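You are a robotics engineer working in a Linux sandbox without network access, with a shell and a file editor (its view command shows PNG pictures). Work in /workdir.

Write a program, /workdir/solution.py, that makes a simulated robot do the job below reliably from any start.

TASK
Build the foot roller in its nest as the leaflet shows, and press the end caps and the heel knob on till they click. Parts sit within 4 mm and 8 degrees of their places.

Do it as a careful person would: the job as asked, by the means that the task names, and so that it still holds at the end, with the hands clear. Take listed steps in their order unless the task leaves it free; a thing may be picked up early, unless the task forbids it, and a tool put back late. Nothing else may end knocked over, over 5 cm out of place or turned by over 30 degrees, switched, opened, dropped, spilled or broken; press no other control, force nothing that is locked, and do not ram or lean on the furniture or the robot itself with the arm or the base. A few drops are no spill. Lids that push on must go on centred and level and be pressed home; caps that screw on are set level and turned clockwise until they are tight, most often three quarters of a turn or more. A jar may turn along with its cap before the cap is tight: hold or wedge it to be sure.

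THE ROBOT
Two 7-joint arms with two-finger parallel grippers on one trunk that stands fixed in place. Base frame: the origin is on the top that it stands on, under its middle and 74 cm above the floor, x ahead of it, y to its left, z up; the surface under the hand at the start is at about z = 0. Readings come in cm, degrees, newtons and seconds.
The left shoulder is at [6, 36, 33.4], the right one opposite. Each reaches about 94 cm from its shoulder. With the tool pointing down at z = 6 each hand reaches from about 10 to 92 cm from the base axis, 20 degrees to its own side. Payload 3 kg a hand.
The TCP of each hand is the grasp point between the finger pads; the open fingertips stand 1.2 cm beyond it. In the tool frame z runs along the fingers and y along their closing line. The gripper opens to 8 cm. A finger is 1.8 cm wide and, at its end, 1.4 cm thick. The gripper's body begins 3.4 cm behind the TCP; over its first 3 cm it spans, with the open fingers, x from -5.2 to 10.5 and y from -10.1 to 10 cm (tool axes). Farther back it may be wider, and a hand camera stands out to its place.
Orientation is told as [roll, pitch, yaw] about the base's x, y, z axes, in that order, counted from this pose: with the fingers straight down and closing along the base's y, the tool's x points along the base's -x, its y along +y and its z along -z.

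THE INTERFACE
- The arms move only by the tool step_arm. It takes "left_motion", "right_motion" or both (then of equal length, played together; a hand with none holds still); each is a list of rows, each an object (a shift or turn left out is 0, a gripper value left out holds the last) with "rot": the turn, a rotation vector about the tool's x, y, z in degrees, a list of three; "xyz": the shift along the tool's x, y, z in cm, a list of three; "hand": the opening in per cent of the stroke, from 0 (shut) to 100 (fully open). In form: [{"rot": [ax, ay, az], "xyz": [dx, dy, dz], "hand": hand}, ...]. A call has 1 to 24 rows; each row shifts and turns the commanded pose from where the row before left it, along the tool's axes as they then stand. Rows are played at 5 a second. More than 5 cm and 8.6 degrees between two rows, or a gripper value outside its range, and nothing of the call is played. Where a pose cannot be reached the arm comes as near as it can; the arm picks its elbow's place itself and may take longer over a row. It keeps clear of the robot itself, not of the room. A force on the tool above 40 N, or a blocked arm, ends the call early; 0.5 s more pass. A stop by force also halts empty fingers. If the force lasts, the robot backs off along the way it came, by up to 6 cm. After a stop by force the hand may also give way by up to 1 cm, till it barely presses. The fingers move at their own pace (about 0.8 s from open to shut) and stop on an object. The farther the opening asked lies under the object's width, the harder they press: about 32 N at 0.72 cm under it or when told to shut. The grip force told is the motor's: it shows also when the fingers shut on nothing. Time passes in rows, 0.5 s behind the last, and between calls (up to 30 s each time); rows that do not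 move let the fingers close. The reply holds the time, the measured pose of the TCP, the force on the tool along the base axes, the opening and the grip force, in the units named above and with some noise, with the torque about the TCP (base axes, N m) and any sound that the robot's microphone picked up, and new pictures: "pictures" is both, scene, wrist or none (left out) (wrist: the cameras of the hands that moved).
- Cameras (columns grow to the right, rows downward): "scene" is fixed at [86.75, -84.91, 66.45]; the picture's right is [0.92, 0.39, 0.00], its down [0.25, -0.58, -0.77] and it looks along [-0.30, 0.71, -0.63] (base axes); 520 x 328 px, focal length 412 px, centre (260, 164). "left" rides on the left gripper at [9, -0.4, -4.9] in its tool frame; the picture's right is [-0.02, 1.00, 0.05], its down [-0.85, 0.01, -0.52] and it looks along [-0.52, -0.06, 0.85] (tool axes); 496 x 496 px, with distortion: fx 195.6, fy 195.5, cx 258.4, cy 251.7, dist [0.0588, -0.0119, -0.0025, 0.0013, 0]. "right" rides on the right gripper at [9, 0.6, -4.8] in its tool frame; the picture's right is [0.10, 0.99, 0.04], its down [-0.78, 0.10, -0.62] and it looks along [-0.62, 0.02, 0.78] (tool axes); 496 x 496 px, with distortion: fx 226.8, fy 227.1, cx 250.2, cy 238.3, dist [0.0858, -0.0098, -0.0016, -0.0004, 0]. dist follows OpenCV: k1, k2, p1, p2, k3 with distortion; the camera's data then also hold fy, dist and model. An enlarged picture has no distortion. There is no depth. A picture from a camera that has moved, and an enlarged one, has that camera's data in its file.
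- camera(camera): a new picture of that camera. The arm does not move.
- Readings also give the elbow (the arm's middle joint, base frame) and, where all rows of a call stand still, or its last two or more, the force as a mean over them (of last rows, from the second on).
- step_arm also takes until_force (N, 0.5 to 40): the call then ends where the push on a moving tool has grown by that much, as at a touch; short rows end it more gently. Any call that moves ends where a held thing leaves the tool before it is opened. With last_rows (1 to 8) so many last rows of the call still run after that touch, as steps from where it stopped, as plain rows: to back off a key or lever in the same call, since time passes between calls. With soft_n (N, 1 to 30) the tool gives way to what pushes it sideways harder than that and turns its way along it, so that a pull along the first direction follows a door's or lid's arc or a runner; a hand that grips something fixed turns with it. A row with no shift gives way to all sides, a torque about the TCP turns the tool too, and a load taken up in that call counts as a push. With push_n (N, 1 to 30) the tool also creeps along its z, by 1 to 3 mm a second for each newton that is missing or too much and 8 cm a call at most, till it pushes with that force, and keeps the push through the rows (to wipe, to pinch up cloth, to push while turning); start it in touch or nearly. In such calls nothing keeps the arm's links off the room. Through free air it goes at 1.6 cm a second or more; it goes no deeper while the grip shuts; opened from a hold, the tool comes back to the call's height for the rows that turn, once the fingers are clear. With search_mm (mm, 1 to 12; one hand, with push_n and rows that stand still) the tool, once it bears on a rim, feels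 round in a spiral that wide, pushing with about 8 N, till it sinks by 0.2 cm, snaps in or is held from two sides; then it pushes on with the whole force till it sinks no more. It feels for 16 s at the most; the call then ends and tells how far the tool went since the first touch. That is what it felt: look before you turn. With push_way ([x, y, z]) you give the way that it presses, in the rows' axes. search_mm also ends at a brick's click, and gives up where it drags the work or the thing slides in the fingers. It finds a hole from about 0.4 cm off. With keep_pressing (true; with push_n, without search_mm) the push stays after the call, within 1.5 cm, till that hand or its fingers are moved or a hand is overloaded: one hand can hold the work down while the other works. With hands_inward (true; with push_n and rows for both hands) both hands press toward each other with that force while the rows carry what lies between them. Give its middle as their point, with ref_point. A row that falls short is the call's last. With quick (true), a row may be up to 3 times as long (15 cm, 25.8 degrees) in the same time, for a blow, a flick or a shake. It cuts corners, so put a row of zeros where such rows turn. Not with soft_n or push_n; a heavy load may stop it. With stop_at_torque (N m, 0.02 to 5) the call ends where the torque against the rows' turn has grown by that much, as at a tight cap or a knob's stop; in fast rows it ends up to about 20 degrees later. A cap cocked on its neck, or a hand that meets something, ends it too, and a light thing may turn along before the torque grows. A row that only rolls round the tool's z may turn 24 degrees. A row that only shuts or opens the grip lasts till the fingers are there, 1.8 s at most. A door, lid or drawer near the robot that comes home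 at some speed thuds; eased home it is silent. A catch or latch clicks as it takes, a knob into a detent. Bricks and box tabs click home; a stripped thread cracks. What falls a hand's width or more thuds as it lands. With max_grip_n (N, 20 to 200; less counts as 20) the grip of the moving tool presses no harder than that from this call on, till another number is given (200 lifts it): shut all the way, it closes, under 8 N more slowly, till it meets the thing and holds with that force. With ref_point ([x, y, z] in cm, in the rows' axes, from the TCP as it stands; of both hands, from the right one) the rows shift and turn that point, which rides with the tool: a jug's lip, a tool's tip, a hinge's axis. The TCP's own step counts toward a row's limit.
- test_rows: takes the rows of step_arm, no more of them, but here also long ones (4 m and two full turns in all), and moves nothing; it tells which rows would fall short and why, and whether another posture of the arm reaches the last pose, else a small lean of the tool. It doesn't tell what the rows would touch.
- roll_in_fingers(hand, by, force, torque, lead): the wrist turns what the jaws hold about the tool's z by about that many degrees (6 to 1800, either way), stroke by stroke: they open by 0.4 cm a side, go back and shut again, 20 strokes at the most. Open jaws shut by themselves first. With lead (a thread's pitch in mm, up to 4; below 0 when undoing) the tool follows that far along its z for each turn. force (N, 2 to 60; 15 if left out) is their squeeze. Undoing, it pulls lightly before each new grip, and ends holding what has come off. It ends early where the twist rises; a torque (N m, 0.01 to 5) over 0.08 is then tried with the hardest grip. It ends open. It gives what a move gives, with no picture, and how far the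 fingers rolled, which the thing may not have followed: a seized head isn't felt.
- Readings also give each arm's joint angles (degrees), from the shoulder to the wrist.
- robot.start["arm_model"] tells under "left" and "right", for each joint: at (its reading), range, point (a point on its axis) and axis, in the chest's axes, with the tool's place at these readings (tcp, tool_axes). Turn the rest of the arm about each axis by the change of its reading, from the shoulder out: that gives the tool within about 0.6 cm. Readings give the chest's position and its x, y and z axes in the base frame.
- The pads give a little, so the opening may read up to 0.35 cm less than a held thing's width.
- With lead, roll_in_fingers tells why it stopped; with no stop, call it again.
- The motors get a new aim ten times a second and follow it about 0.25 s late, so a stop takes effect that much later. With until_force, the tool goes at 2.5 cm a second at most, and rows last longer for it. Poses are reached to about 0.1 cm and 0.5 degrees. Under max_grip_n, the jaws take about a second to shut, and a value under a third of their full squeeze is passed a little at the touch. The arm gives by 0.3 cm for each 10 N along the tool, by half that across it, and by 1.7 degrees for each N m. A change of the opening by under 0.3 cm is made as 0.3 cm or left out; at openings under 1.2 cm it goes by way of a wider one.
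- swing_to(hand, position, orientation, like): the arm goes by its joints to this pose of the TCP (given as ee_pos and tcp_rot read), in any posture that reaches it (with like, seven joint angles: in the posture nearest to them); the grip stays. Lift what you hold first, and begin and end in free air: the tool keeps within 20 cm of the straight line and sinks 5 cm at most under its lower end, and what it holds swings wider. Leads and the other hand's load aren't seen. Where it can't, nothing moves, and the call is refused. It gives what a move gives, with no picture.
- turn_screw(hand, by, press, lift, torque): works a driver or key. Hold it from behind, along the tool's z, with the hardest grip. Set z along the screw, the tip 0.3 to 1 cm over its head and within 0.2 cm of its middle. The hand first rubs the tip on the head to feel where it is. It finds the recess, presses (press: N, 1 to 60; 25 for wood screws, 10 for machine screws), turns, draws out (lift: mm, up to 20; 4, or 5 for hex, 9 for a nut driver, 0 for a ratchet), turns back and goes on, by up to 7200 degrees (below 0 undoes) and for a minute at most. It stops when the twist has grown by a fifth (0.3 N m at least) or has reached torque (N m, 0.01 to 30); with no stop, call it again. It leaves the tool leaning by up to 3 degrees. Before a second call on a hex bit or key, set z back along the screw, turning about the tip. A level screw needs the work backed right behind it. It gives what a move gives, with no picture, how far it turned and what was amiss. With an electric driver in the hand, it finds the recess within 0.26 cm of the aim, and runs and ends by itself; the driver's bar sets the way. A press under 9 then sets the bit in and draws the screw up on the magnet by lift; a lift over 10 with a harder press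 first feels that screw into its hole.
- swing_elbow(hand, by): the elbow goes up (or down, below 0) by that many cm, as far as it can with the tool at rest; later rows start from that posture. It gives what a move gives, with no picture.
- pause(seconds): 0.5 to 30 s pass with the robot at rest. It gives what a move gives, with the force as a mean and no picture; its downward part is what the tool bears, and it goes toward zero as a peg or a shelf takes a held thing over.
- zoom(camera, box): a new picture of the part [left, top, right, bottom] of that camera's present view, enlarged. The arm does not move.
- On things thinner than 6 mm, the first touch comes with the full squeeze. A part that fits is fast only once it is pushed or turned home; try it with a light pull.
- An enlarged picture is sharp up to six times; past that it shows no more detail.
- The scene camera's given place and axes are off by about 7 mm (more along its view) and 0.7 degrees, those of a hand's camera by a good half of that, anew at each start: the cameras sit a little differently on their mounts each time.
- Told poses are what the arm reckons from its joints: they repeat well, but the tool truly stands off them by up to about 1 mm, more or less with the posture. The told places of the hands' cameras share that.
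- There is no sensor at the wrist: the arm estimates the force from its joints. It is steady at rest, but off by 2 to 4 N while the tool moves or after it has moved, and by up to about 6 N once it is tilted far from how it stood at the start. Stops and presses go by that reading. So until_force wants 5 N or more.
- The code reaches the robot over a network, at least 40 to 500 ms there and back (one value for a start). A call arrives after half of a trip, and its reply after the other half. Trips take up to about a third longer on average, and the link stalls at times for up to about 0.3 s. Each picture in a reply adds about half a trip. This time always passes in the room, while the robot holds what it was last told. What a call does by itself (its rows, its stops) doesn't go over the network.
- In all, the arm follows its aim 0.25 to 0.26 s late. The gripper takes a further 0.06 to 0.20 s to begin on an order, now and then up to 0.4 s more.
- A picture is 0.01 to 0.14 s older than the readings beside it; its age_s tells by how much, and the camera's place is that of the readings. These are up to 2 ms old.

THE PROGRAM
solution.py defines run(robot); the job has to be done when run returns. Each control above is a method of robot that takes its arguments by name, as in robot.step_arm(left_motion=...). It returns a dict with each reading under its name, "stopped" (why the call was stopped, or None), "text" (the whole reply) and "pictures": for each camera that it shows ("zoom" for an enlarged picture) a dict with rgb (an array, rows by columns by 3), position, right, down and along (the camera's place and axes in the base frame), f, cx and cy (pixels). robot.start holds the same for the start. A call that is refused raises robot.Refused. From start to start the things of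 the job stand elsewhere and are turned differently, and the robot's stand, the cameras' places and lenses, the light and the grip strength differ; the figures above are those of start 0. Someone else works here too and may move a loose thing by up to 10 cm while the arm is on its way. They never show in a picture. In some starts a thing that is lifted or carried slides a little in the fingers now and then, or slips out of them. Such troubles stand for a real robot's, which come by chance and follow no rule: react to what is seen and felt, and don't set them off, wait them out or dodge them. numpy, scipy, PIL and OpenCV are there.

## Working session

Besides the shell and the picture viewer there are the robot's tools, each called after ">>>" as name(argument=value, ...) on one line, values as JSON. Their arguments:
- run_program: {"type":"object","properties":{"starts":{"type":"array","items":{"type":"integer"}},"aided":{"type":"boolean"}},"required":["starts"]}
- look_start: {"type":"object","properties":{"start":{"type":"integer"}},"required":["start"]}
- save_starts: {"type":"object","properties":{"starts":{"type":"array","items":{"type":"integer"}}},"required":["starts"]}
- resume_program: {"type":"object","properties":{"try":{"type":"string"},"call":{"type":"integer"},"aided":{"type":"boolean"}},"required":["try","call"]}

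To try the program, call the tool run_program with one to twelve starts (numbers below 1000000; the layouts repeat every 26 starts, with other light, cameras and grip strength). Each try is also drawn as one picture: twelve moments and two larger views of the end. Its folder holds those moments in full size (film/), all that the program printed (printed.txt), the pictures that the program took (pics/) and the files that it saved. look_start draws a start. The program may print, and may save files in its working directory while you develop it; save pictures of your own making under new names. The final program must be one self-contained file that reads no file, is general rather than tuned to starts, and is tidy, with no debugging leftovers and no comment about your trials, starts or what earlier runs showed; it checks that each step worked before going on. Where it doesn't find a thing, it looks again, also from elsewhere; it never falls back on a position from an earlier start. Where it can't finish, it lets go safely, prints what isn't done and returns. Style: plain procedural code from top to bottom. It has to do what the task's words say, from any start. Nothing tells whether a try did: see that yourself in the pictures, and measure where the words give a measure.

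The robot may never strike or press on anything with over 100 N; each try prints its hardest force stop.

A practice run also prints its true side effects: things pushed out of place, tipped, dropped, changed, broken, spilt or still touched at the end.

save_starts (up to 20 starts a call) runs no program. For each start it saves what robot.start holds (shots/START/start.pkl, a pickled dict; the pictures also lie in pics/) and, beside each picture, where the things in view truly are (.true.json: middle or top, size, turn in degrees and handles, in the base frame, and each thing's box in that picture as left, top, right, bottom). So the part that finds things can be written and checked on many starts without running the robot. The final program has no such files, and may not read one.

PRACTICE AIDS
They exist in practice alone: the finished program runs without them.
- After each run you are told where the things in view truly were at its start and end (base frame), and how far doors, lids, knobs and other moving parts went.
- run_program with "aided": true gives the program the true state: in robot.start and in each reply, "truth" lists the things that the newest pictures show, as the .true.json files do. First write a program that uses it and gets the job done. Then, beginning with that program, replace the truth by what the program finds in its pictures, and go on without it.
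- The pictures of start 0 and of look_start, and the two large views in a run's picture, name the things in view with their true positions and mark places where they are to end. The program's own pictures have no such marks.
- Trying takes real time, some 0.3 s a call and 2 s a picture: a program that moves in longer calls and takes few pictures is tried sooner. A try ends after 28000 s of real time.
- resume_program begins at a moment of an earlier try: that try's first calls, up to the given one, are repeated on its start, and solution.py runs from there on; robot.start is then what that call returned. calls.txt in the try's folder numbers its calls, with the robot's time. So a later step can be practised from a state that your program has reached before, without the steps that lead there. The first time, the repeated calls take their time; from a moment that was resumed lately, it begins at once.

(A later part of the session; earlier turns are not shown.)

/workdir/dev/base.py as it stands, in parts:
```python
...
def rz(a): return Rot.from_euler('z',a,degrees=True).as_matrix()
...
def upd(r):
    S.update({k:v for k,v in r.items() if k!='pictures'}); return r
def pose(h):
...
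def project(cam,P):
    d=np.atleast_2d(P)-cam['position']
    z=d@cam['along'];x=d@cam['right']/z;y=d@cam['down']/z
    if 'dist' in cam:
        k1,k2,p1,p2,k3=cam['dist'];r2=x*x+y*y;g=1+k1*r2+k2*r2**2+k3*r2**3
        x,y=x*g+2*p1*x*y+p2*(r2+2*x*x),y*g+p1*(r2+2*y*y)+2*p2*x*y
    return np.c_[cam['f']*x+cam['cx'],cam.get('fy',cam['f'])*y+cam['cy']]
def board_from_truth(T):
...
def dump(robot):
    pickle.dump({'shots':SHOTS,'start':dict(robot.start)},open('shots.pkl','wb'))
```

>>> run_program(starts=[4], aided=true)

```text
start 4: the program ran to its end; ended at 163 s after 133 calls; force stops 0; side effects: none; picture: runs/007_start4/film.png
truly, at the start (base frame, cm): ribbed brown roller middle [60.6, -28.8, 2.2], turned -148.0 degrees; fluted teal roller middle [54.7, -32.5, 2.2], turned -148.0 degrees; fluted teal roller middle [66.4, -25.2, 2.2], turned 35.0 degrees; ribbed brown roller middle [66.8, -39.0, 2.2], turned 32.0 degrees; roller axle middle [36.7, 5.5, 1.7], turned -148.0 degrees; fluted teal roller middle [78.8, -31.5, 2.2], turned -148.0 degrees; ribbed brown roller middle [69.5, -30.3, 2.2], turned 32.0 degrees; ribbed brown roller middle [75.4, -26.6, 2.2], turned 32.0 degrees; fluted teal roller middle [72.3, -21.5, 2.2], turned 32.0 degrees; roller axle middle [33.3, 3.4, 1.7], turned -148.0 degrees; ribbed brown roller middle [64.0, -34.4, 2.2], turned 28.0 degrees; fluted teal roller middle [60.4, -41.8, 2.2], turned 28.0 degrees; fluted teal roller middle [57.7, -37.6, 2.2], turned 32.0 degrees; ribbed brown roller middle [72.9, -35.2, 2.2], turned -148.0 degrees; roller axle middle [29.9, 1.3, 1.7], turned -148.0 degrees; axle end cap middle [42.4, 26.6, 1.5], turned 32.0 degrees
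truly, at the end (base frame, cm): ribbed brown roller middle [60.6, -28.8, 2.2], turned -148.0 degrees; fluted teal roller middle [54.7, -32.5, 2.2], turned -148.0 degrees; fluted teal roller middle [66.4, -25.2, 2.2], turned 35.0 degrees; ribbed brown roller middle [66.8, -39.0, 2.2], turned 32.0 degrees; roller axle middle [36.7, 5.5, 1.7], turned -148.0 degrees; fluted teal roller middle [78.8, -31.5, 2.2], turned -148.0 degrees; ribbed brown roller middle [69.5, -30.3, 2.2], turned 32.0 degrees; ribbed brown roller middle [75.4, -26.6, 2.2], turned 32.0 degrees; fluted teal roller middle [72.3, -21.5, 2.2], turned 32.0 degrees; roller axle middle [33.3, 3.4, 1.7], turned -148.0 degrees; ribbed brown roller middle [64.0, -34.4, 2.2], turned 28.0 degrees; fluted teal roller middle [60.4, -41.8, 2.2], turned 28.0 degrees; fluted teal roller middle [57.7, -37.6, 2.2], turned 32.0 degrees; ribbed brown roller middle [72.9, -35.2, 2.2], turned -148.0 degrees; roller axle middle [29.9, 1.3, 1.7], turned -148.0 degrees; axle end cap middle [42.4, 26.6, 1.5], turned 32.0 degrees
  1.] fk [-0.01 -0.04  0.07] dt 6.0 None
swing left err [0.   0.04 0.03] 0.22 q [ 42.   6.   0. 148.   0.  26.  74.] dq [-0. -0.  0.  0. -0.  0.  0.] fk [-0.02 -0.01  0.01] dt 3.5 None
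swing left err [-0.05  0.03 -0.04] 0.22 q [  47.   17.    0.  136.    0.   27. -191.] dq [-4.  0.  3.  0. -2. -0.  2.] fk [ 0.01 -0.02 -0.02] dt 7.7 None
no posture left [30.6 18.5 12.3]
swing left err [ 0.01 -0.   -0.07] 0.37 q [  85.  -24.  -64.  171.  -48.   29. -171.] dq [-1.  1.  1.  0.  1. -1. -0.] fk [-0.01 -0.01  0.01] dt 3.4 None
no posture left [30.6 18.5 12.3]
swing left err [ 0.02 -0.01 -0.02] 0.25 q [  25.   25.    8.  134.   -9.   22. -197.] dq [-1.  0.  0. -0. -0.  0.  0.] fk [-0.01  0.    0.02] dt 3.5 None
swing left err [-0.05 -0.02  0.  ] 0.37 q [-22. -33.  -0. 148.   0.  65. -22.] dq [-0. -0.  0.  0. -0. -0. -0.] fk [-0.01  0.03 -0.  ] dt 5.1 None
swing right err [ 0.03 -0.07  0.  ] 0.28 q [ 31.  23.  -0. 104.  -0.  73.  -1.] dq [-2.  0.  2. -0. -1.  0.  0.] fk [ 0.04 -0.03  0.  ] dt 3.3 None
swing right err [0.04 0.   0.04] 0.35 q [ 31.  15.   0. 130.   0.  35.  -1.] dq [-2.  0.  2. -0. -1.  0.  0.] fk [ 0.02 -0.02  0.01] dt 3.5 None
swing right err [-0.02 -0.02  0.  ] 0.14 q [ 40.  18.   0. 129.   0.  33.  98.] dq [ 1. -0. -1.  0.  1. -0. -0.] fk [ 0.05 -0.    0.02] dt 4.1 None
swing right err [-0.02  0.04 -0.05] 0.22 q [ 23.  19.   0. 128.   0.  33. -99.] dq [ 0.  0. -0. -0.  0.  0.  0.] fk [ 0.01 -0.02  0.06] dt 6.5 None
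swing right err [-0.04  0.05  0.03] 0.28 q [ 19.  14.   1. 124.  31.  52.  56.] dq [ 2. -0. -2. -0.  1.  1. -0.] fk [ 0.01 -0.02  0.04] dt 5.5 None
swing right err [-0.04  0.04  0.01] 0.28 q [ 44.  14.  -1. 125. -32.  51. -57.] dq [-1. -0.  2.  0. -1.  0.  0.] fk [-0.03  0.01  0.04] dt 4.5 None
swing right err [ 0.    0.   -0.03] 0.1 q [  31.   23.    0.  117.    0.   40. -181.] dq [-3. -0.  3.  0. -2.  0.  1.] fk [-0.06 -0.    0.03] dt 4.7 None
swing right err [ 0.    0.01 -0.01] 0.23 q [ 74.  30. -24. 123.   4.  33. 107.] dq [-0. -0.  0. -0. -0.  0.  0.] fk [-0.02 -0.01  0.02] dt 8.6 None
swing right err [ 0.01  0.05 -0.05] 0.1 q [  12.   26.    1.  121.   15.   37. -121.] dq [-3.  0.  3.  0. -2. -0.  1.] fk [-0.04  0.01  0.  ] dt 7.2 None
swing right err [ 0.01  0.11 -0.06] 0.24 q [   2.   35.   37.  114.  -32.   41. -197.] dq [-1.  1.  1. -0. -1.  1.  0.] fk [-0.07 -0.04 -0.03] dt 3.6 None
swing right err [-0.01  0.02 -0.01] 0.2 q [ 22.  14.   0. 140.   0.  26. -55.] dq [-1. -0.  1. -0. -0.  0.  0.] fk [0.02 0.04 0.07] dt 5.1 None
```

```bash
cd /workdir && d=$(ls -d runs/* | tail -1); cat $d/printed.txt
```

```text
[52.01869142 -8.22329256  0.29630682] 1.0397727272727273
swing right err [0.01 0.04 0.01] 0.1 q [-22. -33.   0. 148.   0.  65. -22.] dq [ 0. -0. -0.  0. -0.  0.  0.] fk [-0.03 -0.04 -0.  ] dt 2.1 None
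swing left err [-0.   -0.01 -0.01] 0.1 q [35. 29.  1. 97. 20. 63. 58.] dq [-1. -0.  1.  0. -1. -0.  0.] fk [ 0.01  0.08 -0.  ] dt 2.0 None
swing left err [-0.02 -0.01 -0.01] 0.24 q [ 44.  29.   0. 107.   0.  44.  76.] dq [-0. -0.  0.  0. -0. -0.  0.] fk [ 0.03 -0.03  0.07] dt 2.3 None
swing left err [ 0.01 -0.   -0.02] 0.25 q [ 42.  21.   0. 125.   0.  34. -16.] dq [-1. -0.  1.  0. -1. -0.  1.] fk [ 0.05 -0.02  0.03] dt 4.0 None
swing left err [ 0.02  0.02 -0.01] 0.22 q [  45.   43.    0.   85.    0.   51. -193.] dq [ 1.  0. -1. -0.  1.  0. -0.] fk [ 0.01  0.04 -0.04] dt 6.0 None
swing left err [0.05 0.01 0.02] 0.22 q [ 47.  53.  -1.  56.  -5.  95. -11.] dq [ 0. -0. -0.  0.  0. -0. -0.] fk [ 0.02 -0.    0.02] dt 6.1 None
swing left err [-0.04 -0.01  0.  ] 0.1 q [   9.   16.   32.  135.   -3.    7. -197.] dq [-2.  0.  2.  0. -3.  0.  2.] fk [-0.04 -0.03  0.01] dt 6.2 None
swing left err [ 0.02 -0.03  0.  ] 0.22 q [  39.   32.    0.  103.    0.   46. -109.] dq [-2.  0.  2. -0. -2.  0.  1.] fk [-0.02  0.   -0.02] dt 3.9 None
swing left err [-0.03  0.01 -0.01] 0.0 q [ 37.  18.   3. 145.  15.   7. -33.] dq [-1. -0.  1.  0. -1. -0.  1.] fk [0.04 0.02 0.  ] dt 3.6 None
no posture left [ 60.5 -21.8   9.3]
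swing left err [-0.02  0.02  0.01] 0.37 q [ 36.  26.   0. 121.   0.  34. -67.] dq [-1.  0.  1. -0. -1.  0.  1.] fk [-0.07 -0.05 -0.03] dt 2.7 None
swing left err [ 0.01 -0.06  0.02] 0.3 q [ 81.  52. -40.  87.  38.  55. 107.] dq [-1. -1.  2.  0. -2. -1.  1.] fk [-0.01 -0.04  0.07] dt 6.0 None
swing left err [0.   0.04 0.03] 0.22 q [ 42.   6.   0. 148.   0.  26.  74.] dq [-0. -0.  0.  0. -0.  0.  0.] fk [-0.02 -0.01  0.01] dt 3.5 None
swing left err [-0.05  0.03 -0.04] 0.22 q [  47.   17.    0.  136.    0.   27. -191.] dq [-4.  0.  3.  0. -2. -0.  2.] fk [ 0.01 -0.02 -0.02] dt 7.7 None
no posture left [30.6 18.5 12.3]
swing left err [ 0.01 -0.   -0.07] 0.37 q [  85.  -24.  -64.  171.  -48.   29. -171.] dq [-1.  1.  1.  0.  1. -1. -0.] fk [-0.01 -0.01  0.01] dt 3.4 None
no posture left [30.6 18.5 12.3]
swing left err [ 0.02 -0.01 -0.02] 0.25 q [  25.   25.    8.  134.   -9.   22. -197.] dq [-1.  0.  0. -0. -0.  0.  0.] fk [-0.01  0.    0.02] dt 3.5 None
swing left err [-0.05 -0.02  0.  ] 0.37 q [-22. -33.  -0. 148.   0.  65. -22.] dq [-0. -0.  0.  0. -0. -0. -0.] fk [-0.01  0.03 -0.  ] dt 5.1 None
swing right err [ 0.03 -0.07  0.  ] 0.28 q [ 31.  23.  -0. 104.  -0.  73.  -1.] dq [-2.  0.  2. -0. -1.  0.  0.] fk [ 0.04 -0.03  0.  ] dt 3.3 None
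swing right err [0.04 0.   0.04] 0.35 q [ 31.  15.   0. 130.   0.  35.  -1.] dq [-2.  0.  2. -0. -1.  0.  0.] fk [ 0.02 -0.02  0.01] dt 3.5 None
swing right err [-0.02 -0.02  0.  ] 0.14 q [ 40.  18.   0. 129.   0.  33.  98.] dq [ 1. -0. -1.  0.  1. -0. -0.] fk [ 0.05 -0.    0.02] dt 4.1 None
swing right err [-0.02  0.04 -0.05] 0.22 q [ 23.  19.   0. 128.   0.  33. -99.] dq [ 0.  0. -0. -0.  0.  0.  0.] fk [ 0.01 -0.02  0.06] dt 6.5 None
swing right err [-0.04  0.05  0.03] 0.28 q [ 19.  14.   1. 124.  31.  52.  56.] dq [ 2. -0. -2. -0.  1.  1. -0.] fk [ 0.01 -0.02  0.04] dt 5.5 None
swing right err [-0.04  0.04  0.01] 0.28 q [ 44.  14.  -1. 125. -32.  51. -57.] dq [-1. -0.  2.  0. -1.  0.  0.] fk [-0.03  0.01  0.04] dt 4.5 None
swing right err [ 0.    0.   -0.03] 0.1 q [  31.   23.    0.  117.    0.   40. -181.] dq [-3. -0.  3.  0. -2.  0.  1.] fk [-0.06 -0.    0.03] dt 4.7 None
swing right err [ 0.    0.01 -0.01] 0.23 q [ 74.  30. -24. 123.   4.  33. 107.] dq [-0. -0.  0. -0. -0.  0.  0.] fk [-0.02 -0.01  0.02] dt 8.6 None
swing right err [ 0.01  0.05 -0.05] 0.1 q [  12.   26.    1.  121.   15.   37. -121.] dq [-3.  0.  3.  0. -2. -0.  1.] fk [-0.04  0.01  0.  ] dt 7.2 None
swing right err [ 0.01  0.11 -0.06] 0.24 q [   2.   35.   37.  114.  -32.   41. -197.] dq [-1.  1.  1. -0. -1.  1.  0.] fk [-0.07 -0.04 -0.03] dt 3.6 None
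swing right err [-0.01  0.02 -0.01] 0.2 q [ 22.  14.   0. 140.   0.  26. -55.] dq [-1. -0.  1. -0. -0.  0.  0.] fk [0.02 0.04 0.07] dt 5.1 None
```

```bash
cd /workdir && cat > dev/ba.py <<'E'
import sys; sys.path.insert(0,'dev')
from base import *
import cv2
from scipy.optimize import least_squares
def camR(c):
    u,_,vt=np.linalg.svd(np.c_[c['right'],c['down'],c['along']]); return u@vt
def corrected(c,x):
    R=camR(c); d=dict(c); d['position']=c['position']+R@x[:3]
    R=R@Rot.from_rotvec(np.radians(x[3:])).as_matrix(); d['right'],d['down'],d['along']=R.T; return d
def rays(c,uv):
    uv=np.atleast_2d(uv)
    d=np.c_[(uv[:,0]-c['cx'])/c['f'],(uv[:,1]-c['cy'])/c['f'],np.ones(len(uv))]@camR(c).T
    return d/np.linalg.norm(d,axis=1)[:,None]
def ortho(c,o,ex,ey,xr,yr,res):
    xs=np.arange(xr[0],xr[1],res);ys=np.arange(yr[0],yr[1],res)
    X,Y=np.meshgrid(xs,ys);P=o+X.reshape(-1,1)*ex+Y.reshape(-1,1)*ey
    uv=project(c,P); uv[(P-c['position'])@c['along']<0]=-99
    uv=uv.reshape(*X.shape,2).astype(np.float32)
    return cv2.remap(c['rgb'],uv[...,0],uv[...,1],cv2.INTER_CUBIC)
def grid(im,xr,yr,res,step=1):
    im=im.copy()
    for x in np.arange(np.ceil(xr[0]),xr[1],step):
        for y in np.arange(np.ceil(yr[0]),yr[1],step):
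            cv2.circle(im,(int(round((x-xr[0])/res)),int(round((y-yr[0])/res))),1,(0,0,255),-1)
        cv2.putText(im,'%g'%x,(int((x-xr[0])/res)-6,10),0,.35,(0,0,255))
    for y in np.arange(np.ceil(yr[0]),yr[1],step): cv2.putText(im,'%g'%y,(0,int((y-yr[0])/res)+4),0,.35,(0,0,255))
    return im
def save(f,im): cv2.imwrite(f,np.ascontiguousarray(im[...,::-1]))
def tile(ims,cols):
    H=max(i.shape[0] for i in ims);W=max(i.shape[1] for i in ims)
    o=np.zeros((H*((len(ims)+cols-1)//cols),W*cols,3),np.uint8)
    for k,i in enumerate(ims): o[k//cols*H:k//cols*H+i.shape[0],k%cols*W:k%cols*W+i.shape[1]]=i
    return o
E
cat > t.py <<'E'
import sys; sys.path.insert(0,'dev')
from ba import *
D=pickle.load(open('runs/007_start4/shots.pkl','rb'));sh=D['shots']
for i,c in enumerate(sh):
    if c['box'][2]==496 and i%9==0: 
        p,R=c['pose']; print(i,c['cam'],c['tag'],(R.T@(c['position']-p)).round(2),Rot.from_matrix(R.T@camR(c)).as_euler('xyz',degrees=True).round(2),c['f'],c['cx'],c['cy'])
print({k:(v['f'],v['cx'],v['cy']) for k,v in D['start']['pictures'].items()}); print([(c['f'],c['cx'],c['cy']) for c in sh[:3]])
ims=[]
for i in [3,6,21,22,23,31,33,35,36,37,38,42]:
    im=sh[i]['rgb'].copy(); cv2.putText(im,str(i),(5,20),0,.7,(255,0,0),2); ims.append(im)
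save('v/a.png',tile(ims,4))
E
python3 t.py
```

```text
0 left  [ 9.03 -0.07 -4.73] [-32.69  -1.35  92.67] 219.2 242.7 248.5
9 left  [ 9.04 -0.06 -4.77] [-32.72  -1.46  92.66] 219.2 242.7 248.5
18 left  [ 8.99 -0.04 -4.75] [-32.72  -1.44  92.73] 219.2 242.7 248.5
27 left  [ 9.01 -0.07 -4.76] [-32.69  -1.36  92.73] 219.2 242.7 248.5
36 left fing [ 9.02 -0.06 -4.75] [-32.72  -1.41  92.73] 219.2 242.7 248.5
45 right  [ 8.71 -0.45 -5.14] [-30.47   2.81  88.97] 208.6 254.7 248.2
54 right  [ 8.67 -0.49 -5.15] [-30.59   2.73  88.9 ] 208.6 254.7 248.2
63 right  [ 8.66 -0.49 -5.15] [-30.49   2.71  88.9 ] 208.6 254.7 248.2
72 right  [ 8.68 -0.48 -5.14] [-30.49   2.72  88.98] 208.6 254.7 248.2
{'scene': (428.7, 260.0, 164.0), 'right': (189.2, 256.1, 247.5), 'left': (209.9, 244.4, 248.9)}
[(219.2, 242.7, 248.5), (590.7, 448.8, 380.6), (590.7, 16.0, 380.6)]
```

View /workdir/v/a.png

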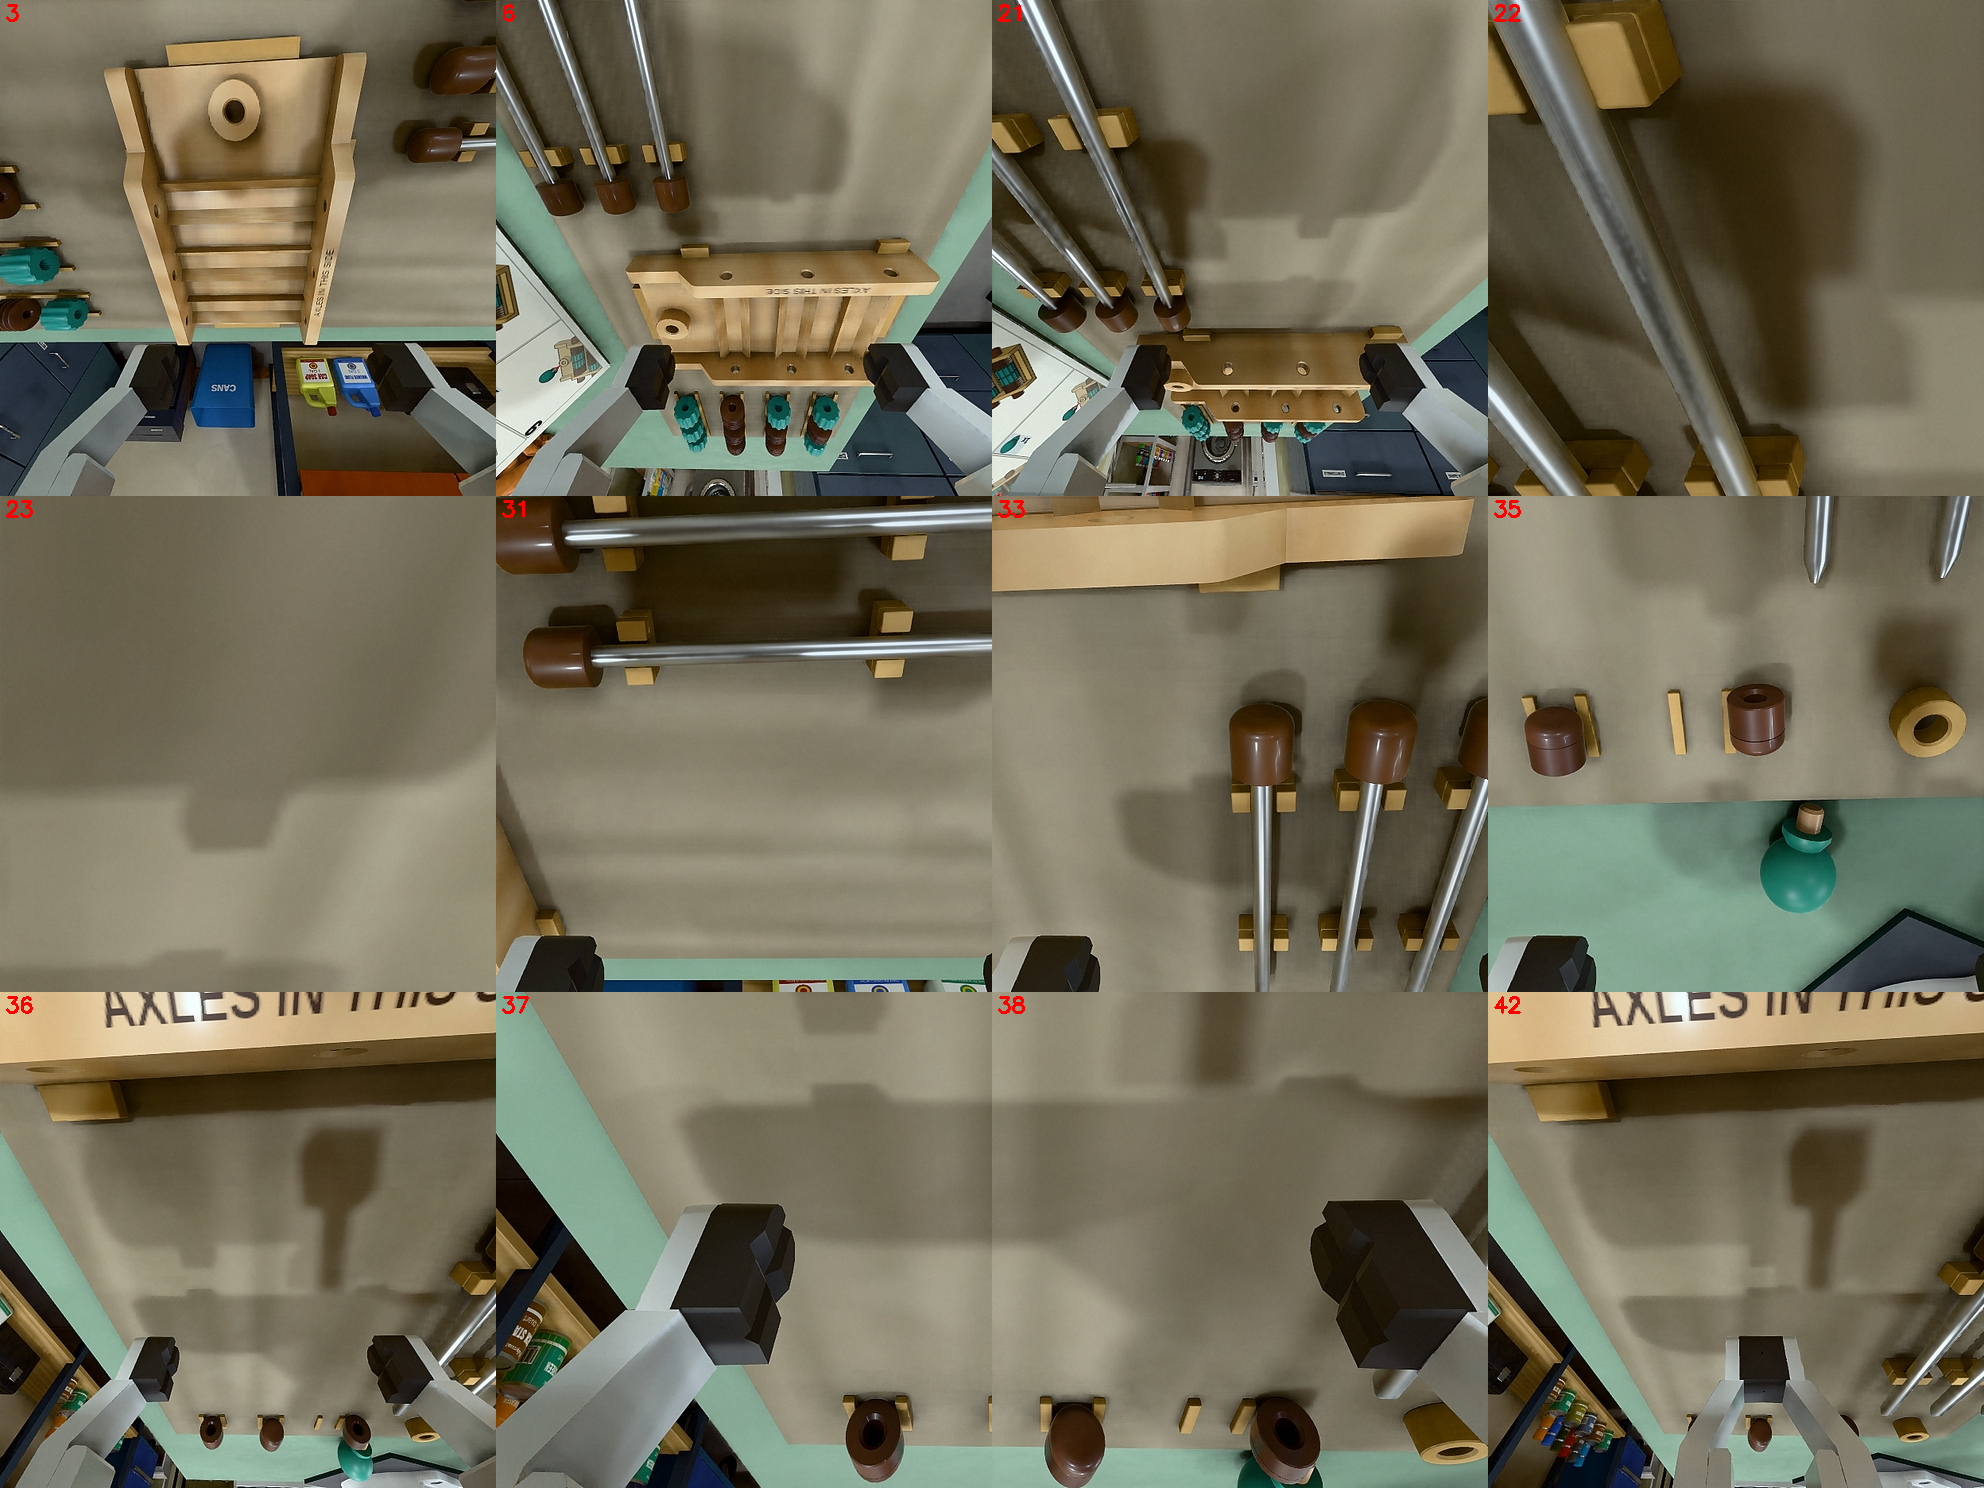

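```bash
cd /workdir && cat >> dev/ba.py <<'E'
def tri(obs):
    A=np.zeros((3,3));b=np.zeros(3)
    for c,uv in obs:
        d=rays(c,np.array(uv,float))[0];M=np.eye(3)-np.outer(d,d);A+=M;b+=M@c['position']
    return np.linalg.solve(A,b)
E
cat > t.py <<'E'
import sys; sys.path.insert(0,'dev')
from ba import *
D=pickle.load(open('runs/007_start4/shots.pkl','rb'));sh=D['shots']
o,B,s=board_from_truth(D['start']['truth'])
for n,obs in dict(sock=[(3,(234,111)),(6,(178,329))],h1=[(6,(231,275)),(21,(235,368))],h2=[(6,(311,274)),(21,(311,368))],f1=[(6,(239,369)),(21,(243,408)),(3,(157,210))],f2=[(6,(296,369)),(21,(294,408)),(3,(172,275))],f3=[(6,(353,369)),(21,(344,409))]).items():
    print(n,(B.T@(tri([(sh[i],u) for i,u in obs])-o)).round(2))
W=lambda *p:o+B@np.array(p,float)
ims=[]
for i,z in ((0,5.),(45,0.2)):
    ims.append(grid(ortho(sh[i],W(0,0,z),B[:,0],B[:,1],(-15,15),(-10,10),.03),(-15,15),(-10,10),.03))
for i,y in ((6,7.5),(54,-7)):
    ims.append(grid(ortho(sh[i],W(0,y,0),B[:,0],-B[:,2],(-15,15),(-7,2),.03),(-15,15),(-7,2),.03))
save('v/a.png',tile(ims,2))
E
python3 t.py
```

```text
sock [-8.33 -1.28  2.6 ]
h1 [-1.81  6.    3.37]
h2 [4.45 5.95 3.37]
f1 [-2.14 -7.54  3.24]
f2 [ 4.32 -7.8   3.12]
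f3 [10.5  -7.35  3.5 ]
```

View /workdir/v/a.png

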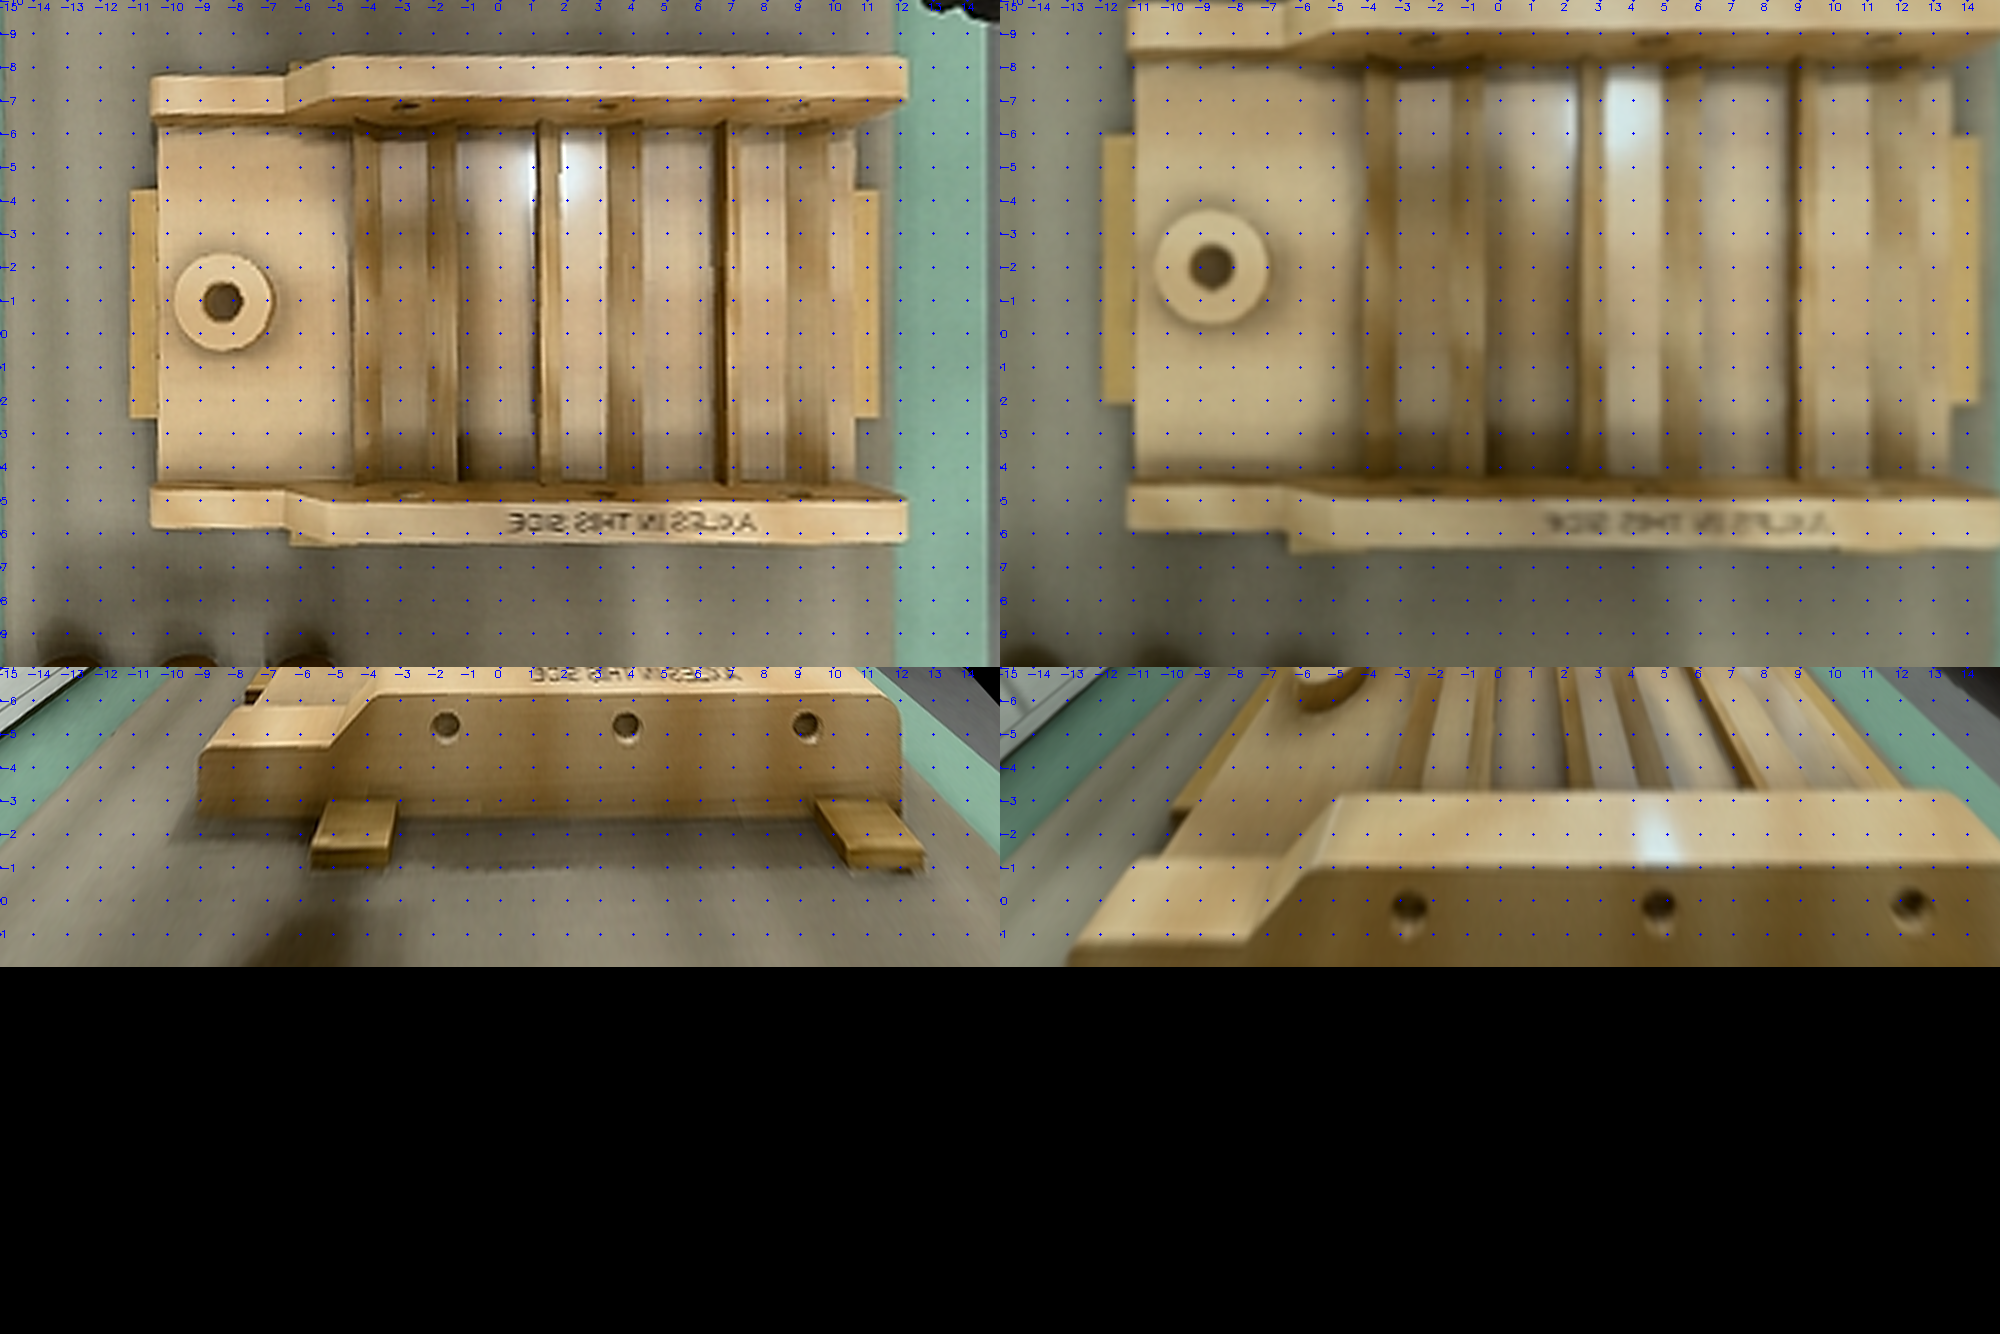

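```bash
cd /workdir && cat > dev/geo.py <<'E'
import sys; sys.path.insert(0,'dev')
from ba import *
G0=dict(yi=5.85,yo=7.05,top=4.25,low=2.2,x0=-14.2,x1=9.1,xs0=-9.7,xs1=-8.2,zh=3.2,rh=.5,xk=-12.1,zk=2.5,Rk=1.55,rk=.6,zf=1.2,f0=-14.1,f1=8.7,rb=.85,rt=1.55,zr=2.0,b1=11.,b0=-21.,nz=.5,n0=-15.2,n1=9.8,ny=8.2)
def seg(a,b,n):
    a,b=np.array(a,float),np.array(b,float);t=(np.arange(n)+.5)[:,None]/n
    return np.c_[a+t*(b-a),np.tile((b-a)/np.linalg.norm(b-a),(n,1))]
def circ(c,r,u,v,n):
    t=np.arange(n)[:,None]*2*np.pi/n;u,v=np.array(u),np.array(v)
    return np.c_[c+r*(np.cos(t)*u+np.sin(t)*v),-np.sin(t)*u+np.cos(t)*v]
def model(g):
    g=type('G',(),g);E=[];N=[]
    def add(n,e): E.append(e);N.extend([n]*len(e))
    for s in (-1,1):
        for y in (g.yi,g.yo):
            add('top',seg((g.xs1+.7,s*y,g.top),(g.x1-1.2,s*y,g.top),16)); add('low',seg((g.x0+.7,s*y,g.low),(g.xs0-.3,s*y,g.low),5))
            a=np.array([g.xs0,s*y,g.low]);b=np.array([g.xs1,s*y,g.top]); add('slope',seg(a+.1*(b-a),a+.8*(b-a),3))
            add('x1',seg((g.x1,s*y,.6),(g.x1,s*y,3),3));add('x0',seg((g.x0,s*y,.3),(g.x0,s*y,1.7),2))
            for x in (-6,0,6): add('hole',circ(np.array([x,s*y,g.zh]),g.rh,(1,0,0),(0,0,1),10))
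        add('bot',seg((-6,s*g.yo,0),(5,s*g.yo,0),8))
        add('xs0',seg((g.xs0,s*(g.yi+.2),g.low),(g.xs0,s*(g.yo-.2),g.low),2))
        add('fl',seg((-13.5,s*g.yi,g.zf),(-9,s*g.yi,g.zf),4))
        for x in (-6,0,6):
            add('rb',seg((x+s*g.rb,-5,g.zf),(x+s*g.rb,5,g.zf),6));add('rt',seg((x+s*g.rt,-5,g.zr),(x+s*g.rt,5,g.zr),6))
    add('Rk',circ(np.array([g.xk,0,g.zk]),g.Rk,(1,0,0),(0,1,0),20));add('rk',circ(np.array([g.xk,0,g.zk]),g.rk,(1,0,0),(0,1,0),14))
    add('f0',seg((g.f0,-5.5,g.zf),(g.f0,5.5,g.zf),10));add('f1',seg((g.f1,-5.5,g.zf),(g.f1,5.5,g.zf),10))
    add('b1',seg((g.b1,-25,0),(g.b1,25,0),25));add('b0',seg((g.b0,-25,0),(g.b0,5,0),15))
    add('n0',seg((g.n0,-3,g.nz),(g.n0,3,g.nz),6));add('n1',seg((g.n1,-3,g.nz),(g.n1,3,g.nz),6))
    boxes=[]
    for s in (-1,1):
        ys=sorted((s*g.yi,s*g.yo)); boxes+=[((g.xs1-.6,ys[0],0),(g.x1,ys[1],g.top-.8)),((g.xs1,ys[0],0),(g.x1,ys[1],g.top)),((g.x0,ys[0],0),(g.x1,ys[1],g.low))]
        for x in (-6,0,6): boxes.append(((x+s*g.rt-.06,-6,0),(x+s*g.rt+.06,6,g.zr)))
    boxes+=[((g.f0,-6,0),(g.f1,6,g.zf)),((g.xk-1.5,-1.5,0),(g.xk+1.5,1.5,g.zk))]
    return np.vstack(E),np.array(N),np.array(boxes)
def visible(P,eye,boxes,m=.02):
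    d=eye-P;d[d==0]=1e-9
    a=(boxes[:,None,0]+m-P)/d;b=(boxes[:,None,1]-m-P)/d
    t0=np.minimum(a,b).max(2);t1=np.maximum(a,b).min(2)
    return ~((t0<t1)&(t1>0)&(t0<1)).any(0)
def search(c,uv,n,L):
    k=np.arange(-L-2,L+2.01,.5);t=n[:,::-1]*[1,-1]
    im=c['rgb'].astype(np.float32)
    pr=np.mean([cv2.remap(im,*(uv[:,None]+k[None,:,None]*n[:,None]+j*t[:,None]).astype(np.float32).transpose(2,0,1),cv2.INTER_LINEAR) for j in (-1.5,0,1.5)],0)
    from scipy.ndimage import gaussian_filter1d
    g=gaussian_filter1d(pr,1.6,axis=1,order=1)*2
    m=g.mean(2); g=np.sqrt(m**2+4*((g-m[...,None])**2).sum(2))
    pk=(g[:,1:-1]>=g[:,2:])&(g[:,1:-1]>g[:,:-2])
    sc=np.where(pk,g[:,1:-1]*np.exp(-(k[1:-1]/L)**2),0); j=sc.argmax(1)+1;i=np.arange(len(uv))
    a,b,cc=g[i,j-1],g[i,j],g[i,j+1]
    return k[j]+.5*.5*(a-cc)/np.minimum(a-2*b+cc,-1e-6)*(sc.max(1)>0),sc.max(1)
FING=np.array([((-1.5,3.7,-6),(1.5,12,1.5)),((-1.5,-12,-6),(1.5,-3.7,1.5)),((-4,-11,-9),(4,11,-3.2))])
def fit(views,pose0,g,free,Ls=(14,10,7,5,3,3,2,2),he=None,verbose=True):
    x=np.r_[pose0,np.zeros(12) if he is None else he,[g[k] for k in free]]
    def unpack(x):
        gg=dict(g);gg.update(zip(free,x[17:]));E,N,bx=model(gg);R=rz(x[3])
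        return x[:3]+x[4]*E[:,:3]@R.T,E[:,3:]@R.T,E,N,bx,R,gg
    cam=lambda c,x:corrected(c,x[5:11] if c['cam']=='left' else x[11:17])
    for L in Ls:
        P,T,E,N,bx,R,gg=unpack(x);M=[]
        for c in views:
            cc=cam(c,x);uv=project(cc,P);t=project(cc,P+.01*T)-uv;n=t[:,::-1]*[1,-1]/np.linalg.norm(t,axis=1)[:,None]
            p,Q=c['pose']
            ok=visible(E[:,:3],R.T@(cc['position']-x[:3])/x[4],bx)&(uv>8).all(1)&(uv<488).all(1)&((P-cc['position'])@cc['along']>2)&visible((P-p)@Q,(cc['position']-p)@Q,FING)
            i=np.where(ok)[0]
            if len(i)<5: continue
            d,sc=search(c,uv[i],n[i],L*(c['f']/220)**.7);k=sc>2
            M.append((c,i[k],(uv[i]+d[:,None]*n[i])[k],n[i][k]))
        def res(x):
            P=unpack(x)[0]
            return np.concatenate([((project(cam(c,x),P[i])-u)*n).sum(1)*(220/c['f'])**.7 for c,i,u,n in M]+[x[5:17]*.3,(x[17:]-[g[k] for k in free])*.3])
        r=least_squares(res,x,loss='cauchy',f_scale=L/4,x_scale='jac',max_nfev=8);x=r.x
        if verbose: print(L,len(r.fun),np.median(abs(r.fun)).round(3))
    return x,unpack(x),M,cam
if __name__=='__main__':
    D=pickle.load(open('runs/007_start4/shots.pkl','rb'));sh=D['shots']
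    o,B,s=board_from_truth(D['start']['truth'])
    V=[c for c in sh if c['tag']=='']
    g=dict(G0); g['b1']=10.6; g['b0']=-19
    x,U,M,cam=fit(V,np.r_[o+B@[4.3,-1.2,0],32,1.04],g,list(G0))
    print(x[:17].round(3)); print({k:round(float(v),2) for k,v in U[-1].items()})
    pickle.dump((x,U[-1]),open('dev/geo4.pkl','wb'))
    N=U[3];rs={}
    for c,i,u,n in M:
        r=((project(cam(c,x),U[0][i])-u)*n).sum(1)*np.linalg.norm(U[0][i]-c['position'],axis=1)/c['f']*10
        for a,b in zip(N[i],r): rs.setdefault(str(a),[]).append(b)
    print({k:(len(v),round(float(np.median(np.abs(v))),2)) for k,v in rs.items()})
    ims=[]
    for c,i,u,n in M:
        if any(c is sh[j] for j in (3,6,1,54,58,13)):
            im=cv2.resize(c['rgb'],None,fx=4/3,fy=4/3)
            for p in project(cam(c,x),U[0][i]): cv2.circle(im,tuple(np.round((p+.5)*4/3-.5).astype(int)),1,(0,0,255),-1)
            ims.append(im)
    save('v/a.png',tile(ims,3))
E
time python3 dev/geo.py
```

```text
14 8797 1.755
10 8936 0.496
7 9273 0.372
5 9834 0.349
3 10224 0.324
3 10397 0.321
2 10338 0.305
2 10329 0.304
[ 5.6083e+01 -7.5830e+00  3.6900e-01  3.1897e+01  1.0270e+00 -5.5600e-01
  7.0000e-03  7.6600e-01 -3.6100e-01  3.5000e-02  4.2000e-02  1.2700e-01
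 -1.1900e-01 -2.8400e-01 -2.8200e-01  2.9200e-01  2.3700e-01]
{'yi': 5.95, 'yo': 7.13, 'top': 4.07, 'low': 2.31, 'x0': -14.26, 'x1': 9.08, 'xs0': -9.88, 'xs1': -8.33, 'zh': 4.06, 'rh': 0.0, 'xk': -11.82, 'zk': 2.32, 'Rk': 1.52, 'rk': 0.6, 'zf': 1.02, 'f0': -14.21, 'f1': 9.07, 'rb': 0.76, 'rt': 1.65, 'zr': 1.92, 'b1': 11.11, 'b0': -19.81, 'nz': 0.68, 'n0': -15.25, 'n1': 10.12, 'ny': 8.2}
{'top': (1717, 0.26), 'low': (519, 0.17), 'slope': (330, 0.28), 'x1': (155, 0.35), 'x0': (78, 0.47), 'hole': (2985, 0.34), 'xs0': (108, 0.45), 'fl': (165, 0.51), 'rb': (922, 0.29), 'rt': (1001, 0.26), 'Rk': (567, 0.29), 'rk': (379, 0.26), 'f0': (237, 0.28), 'f1': (207, 0.36), 'b1': (300, 0.38), 'b0': (192, 0.3), 'n0': (149, 0.22), 'n1': (142, 0.37), 'bot': (138, 0.16)}
real	0m15.503s
user	0m20.554s
sys	0m0.243s
```

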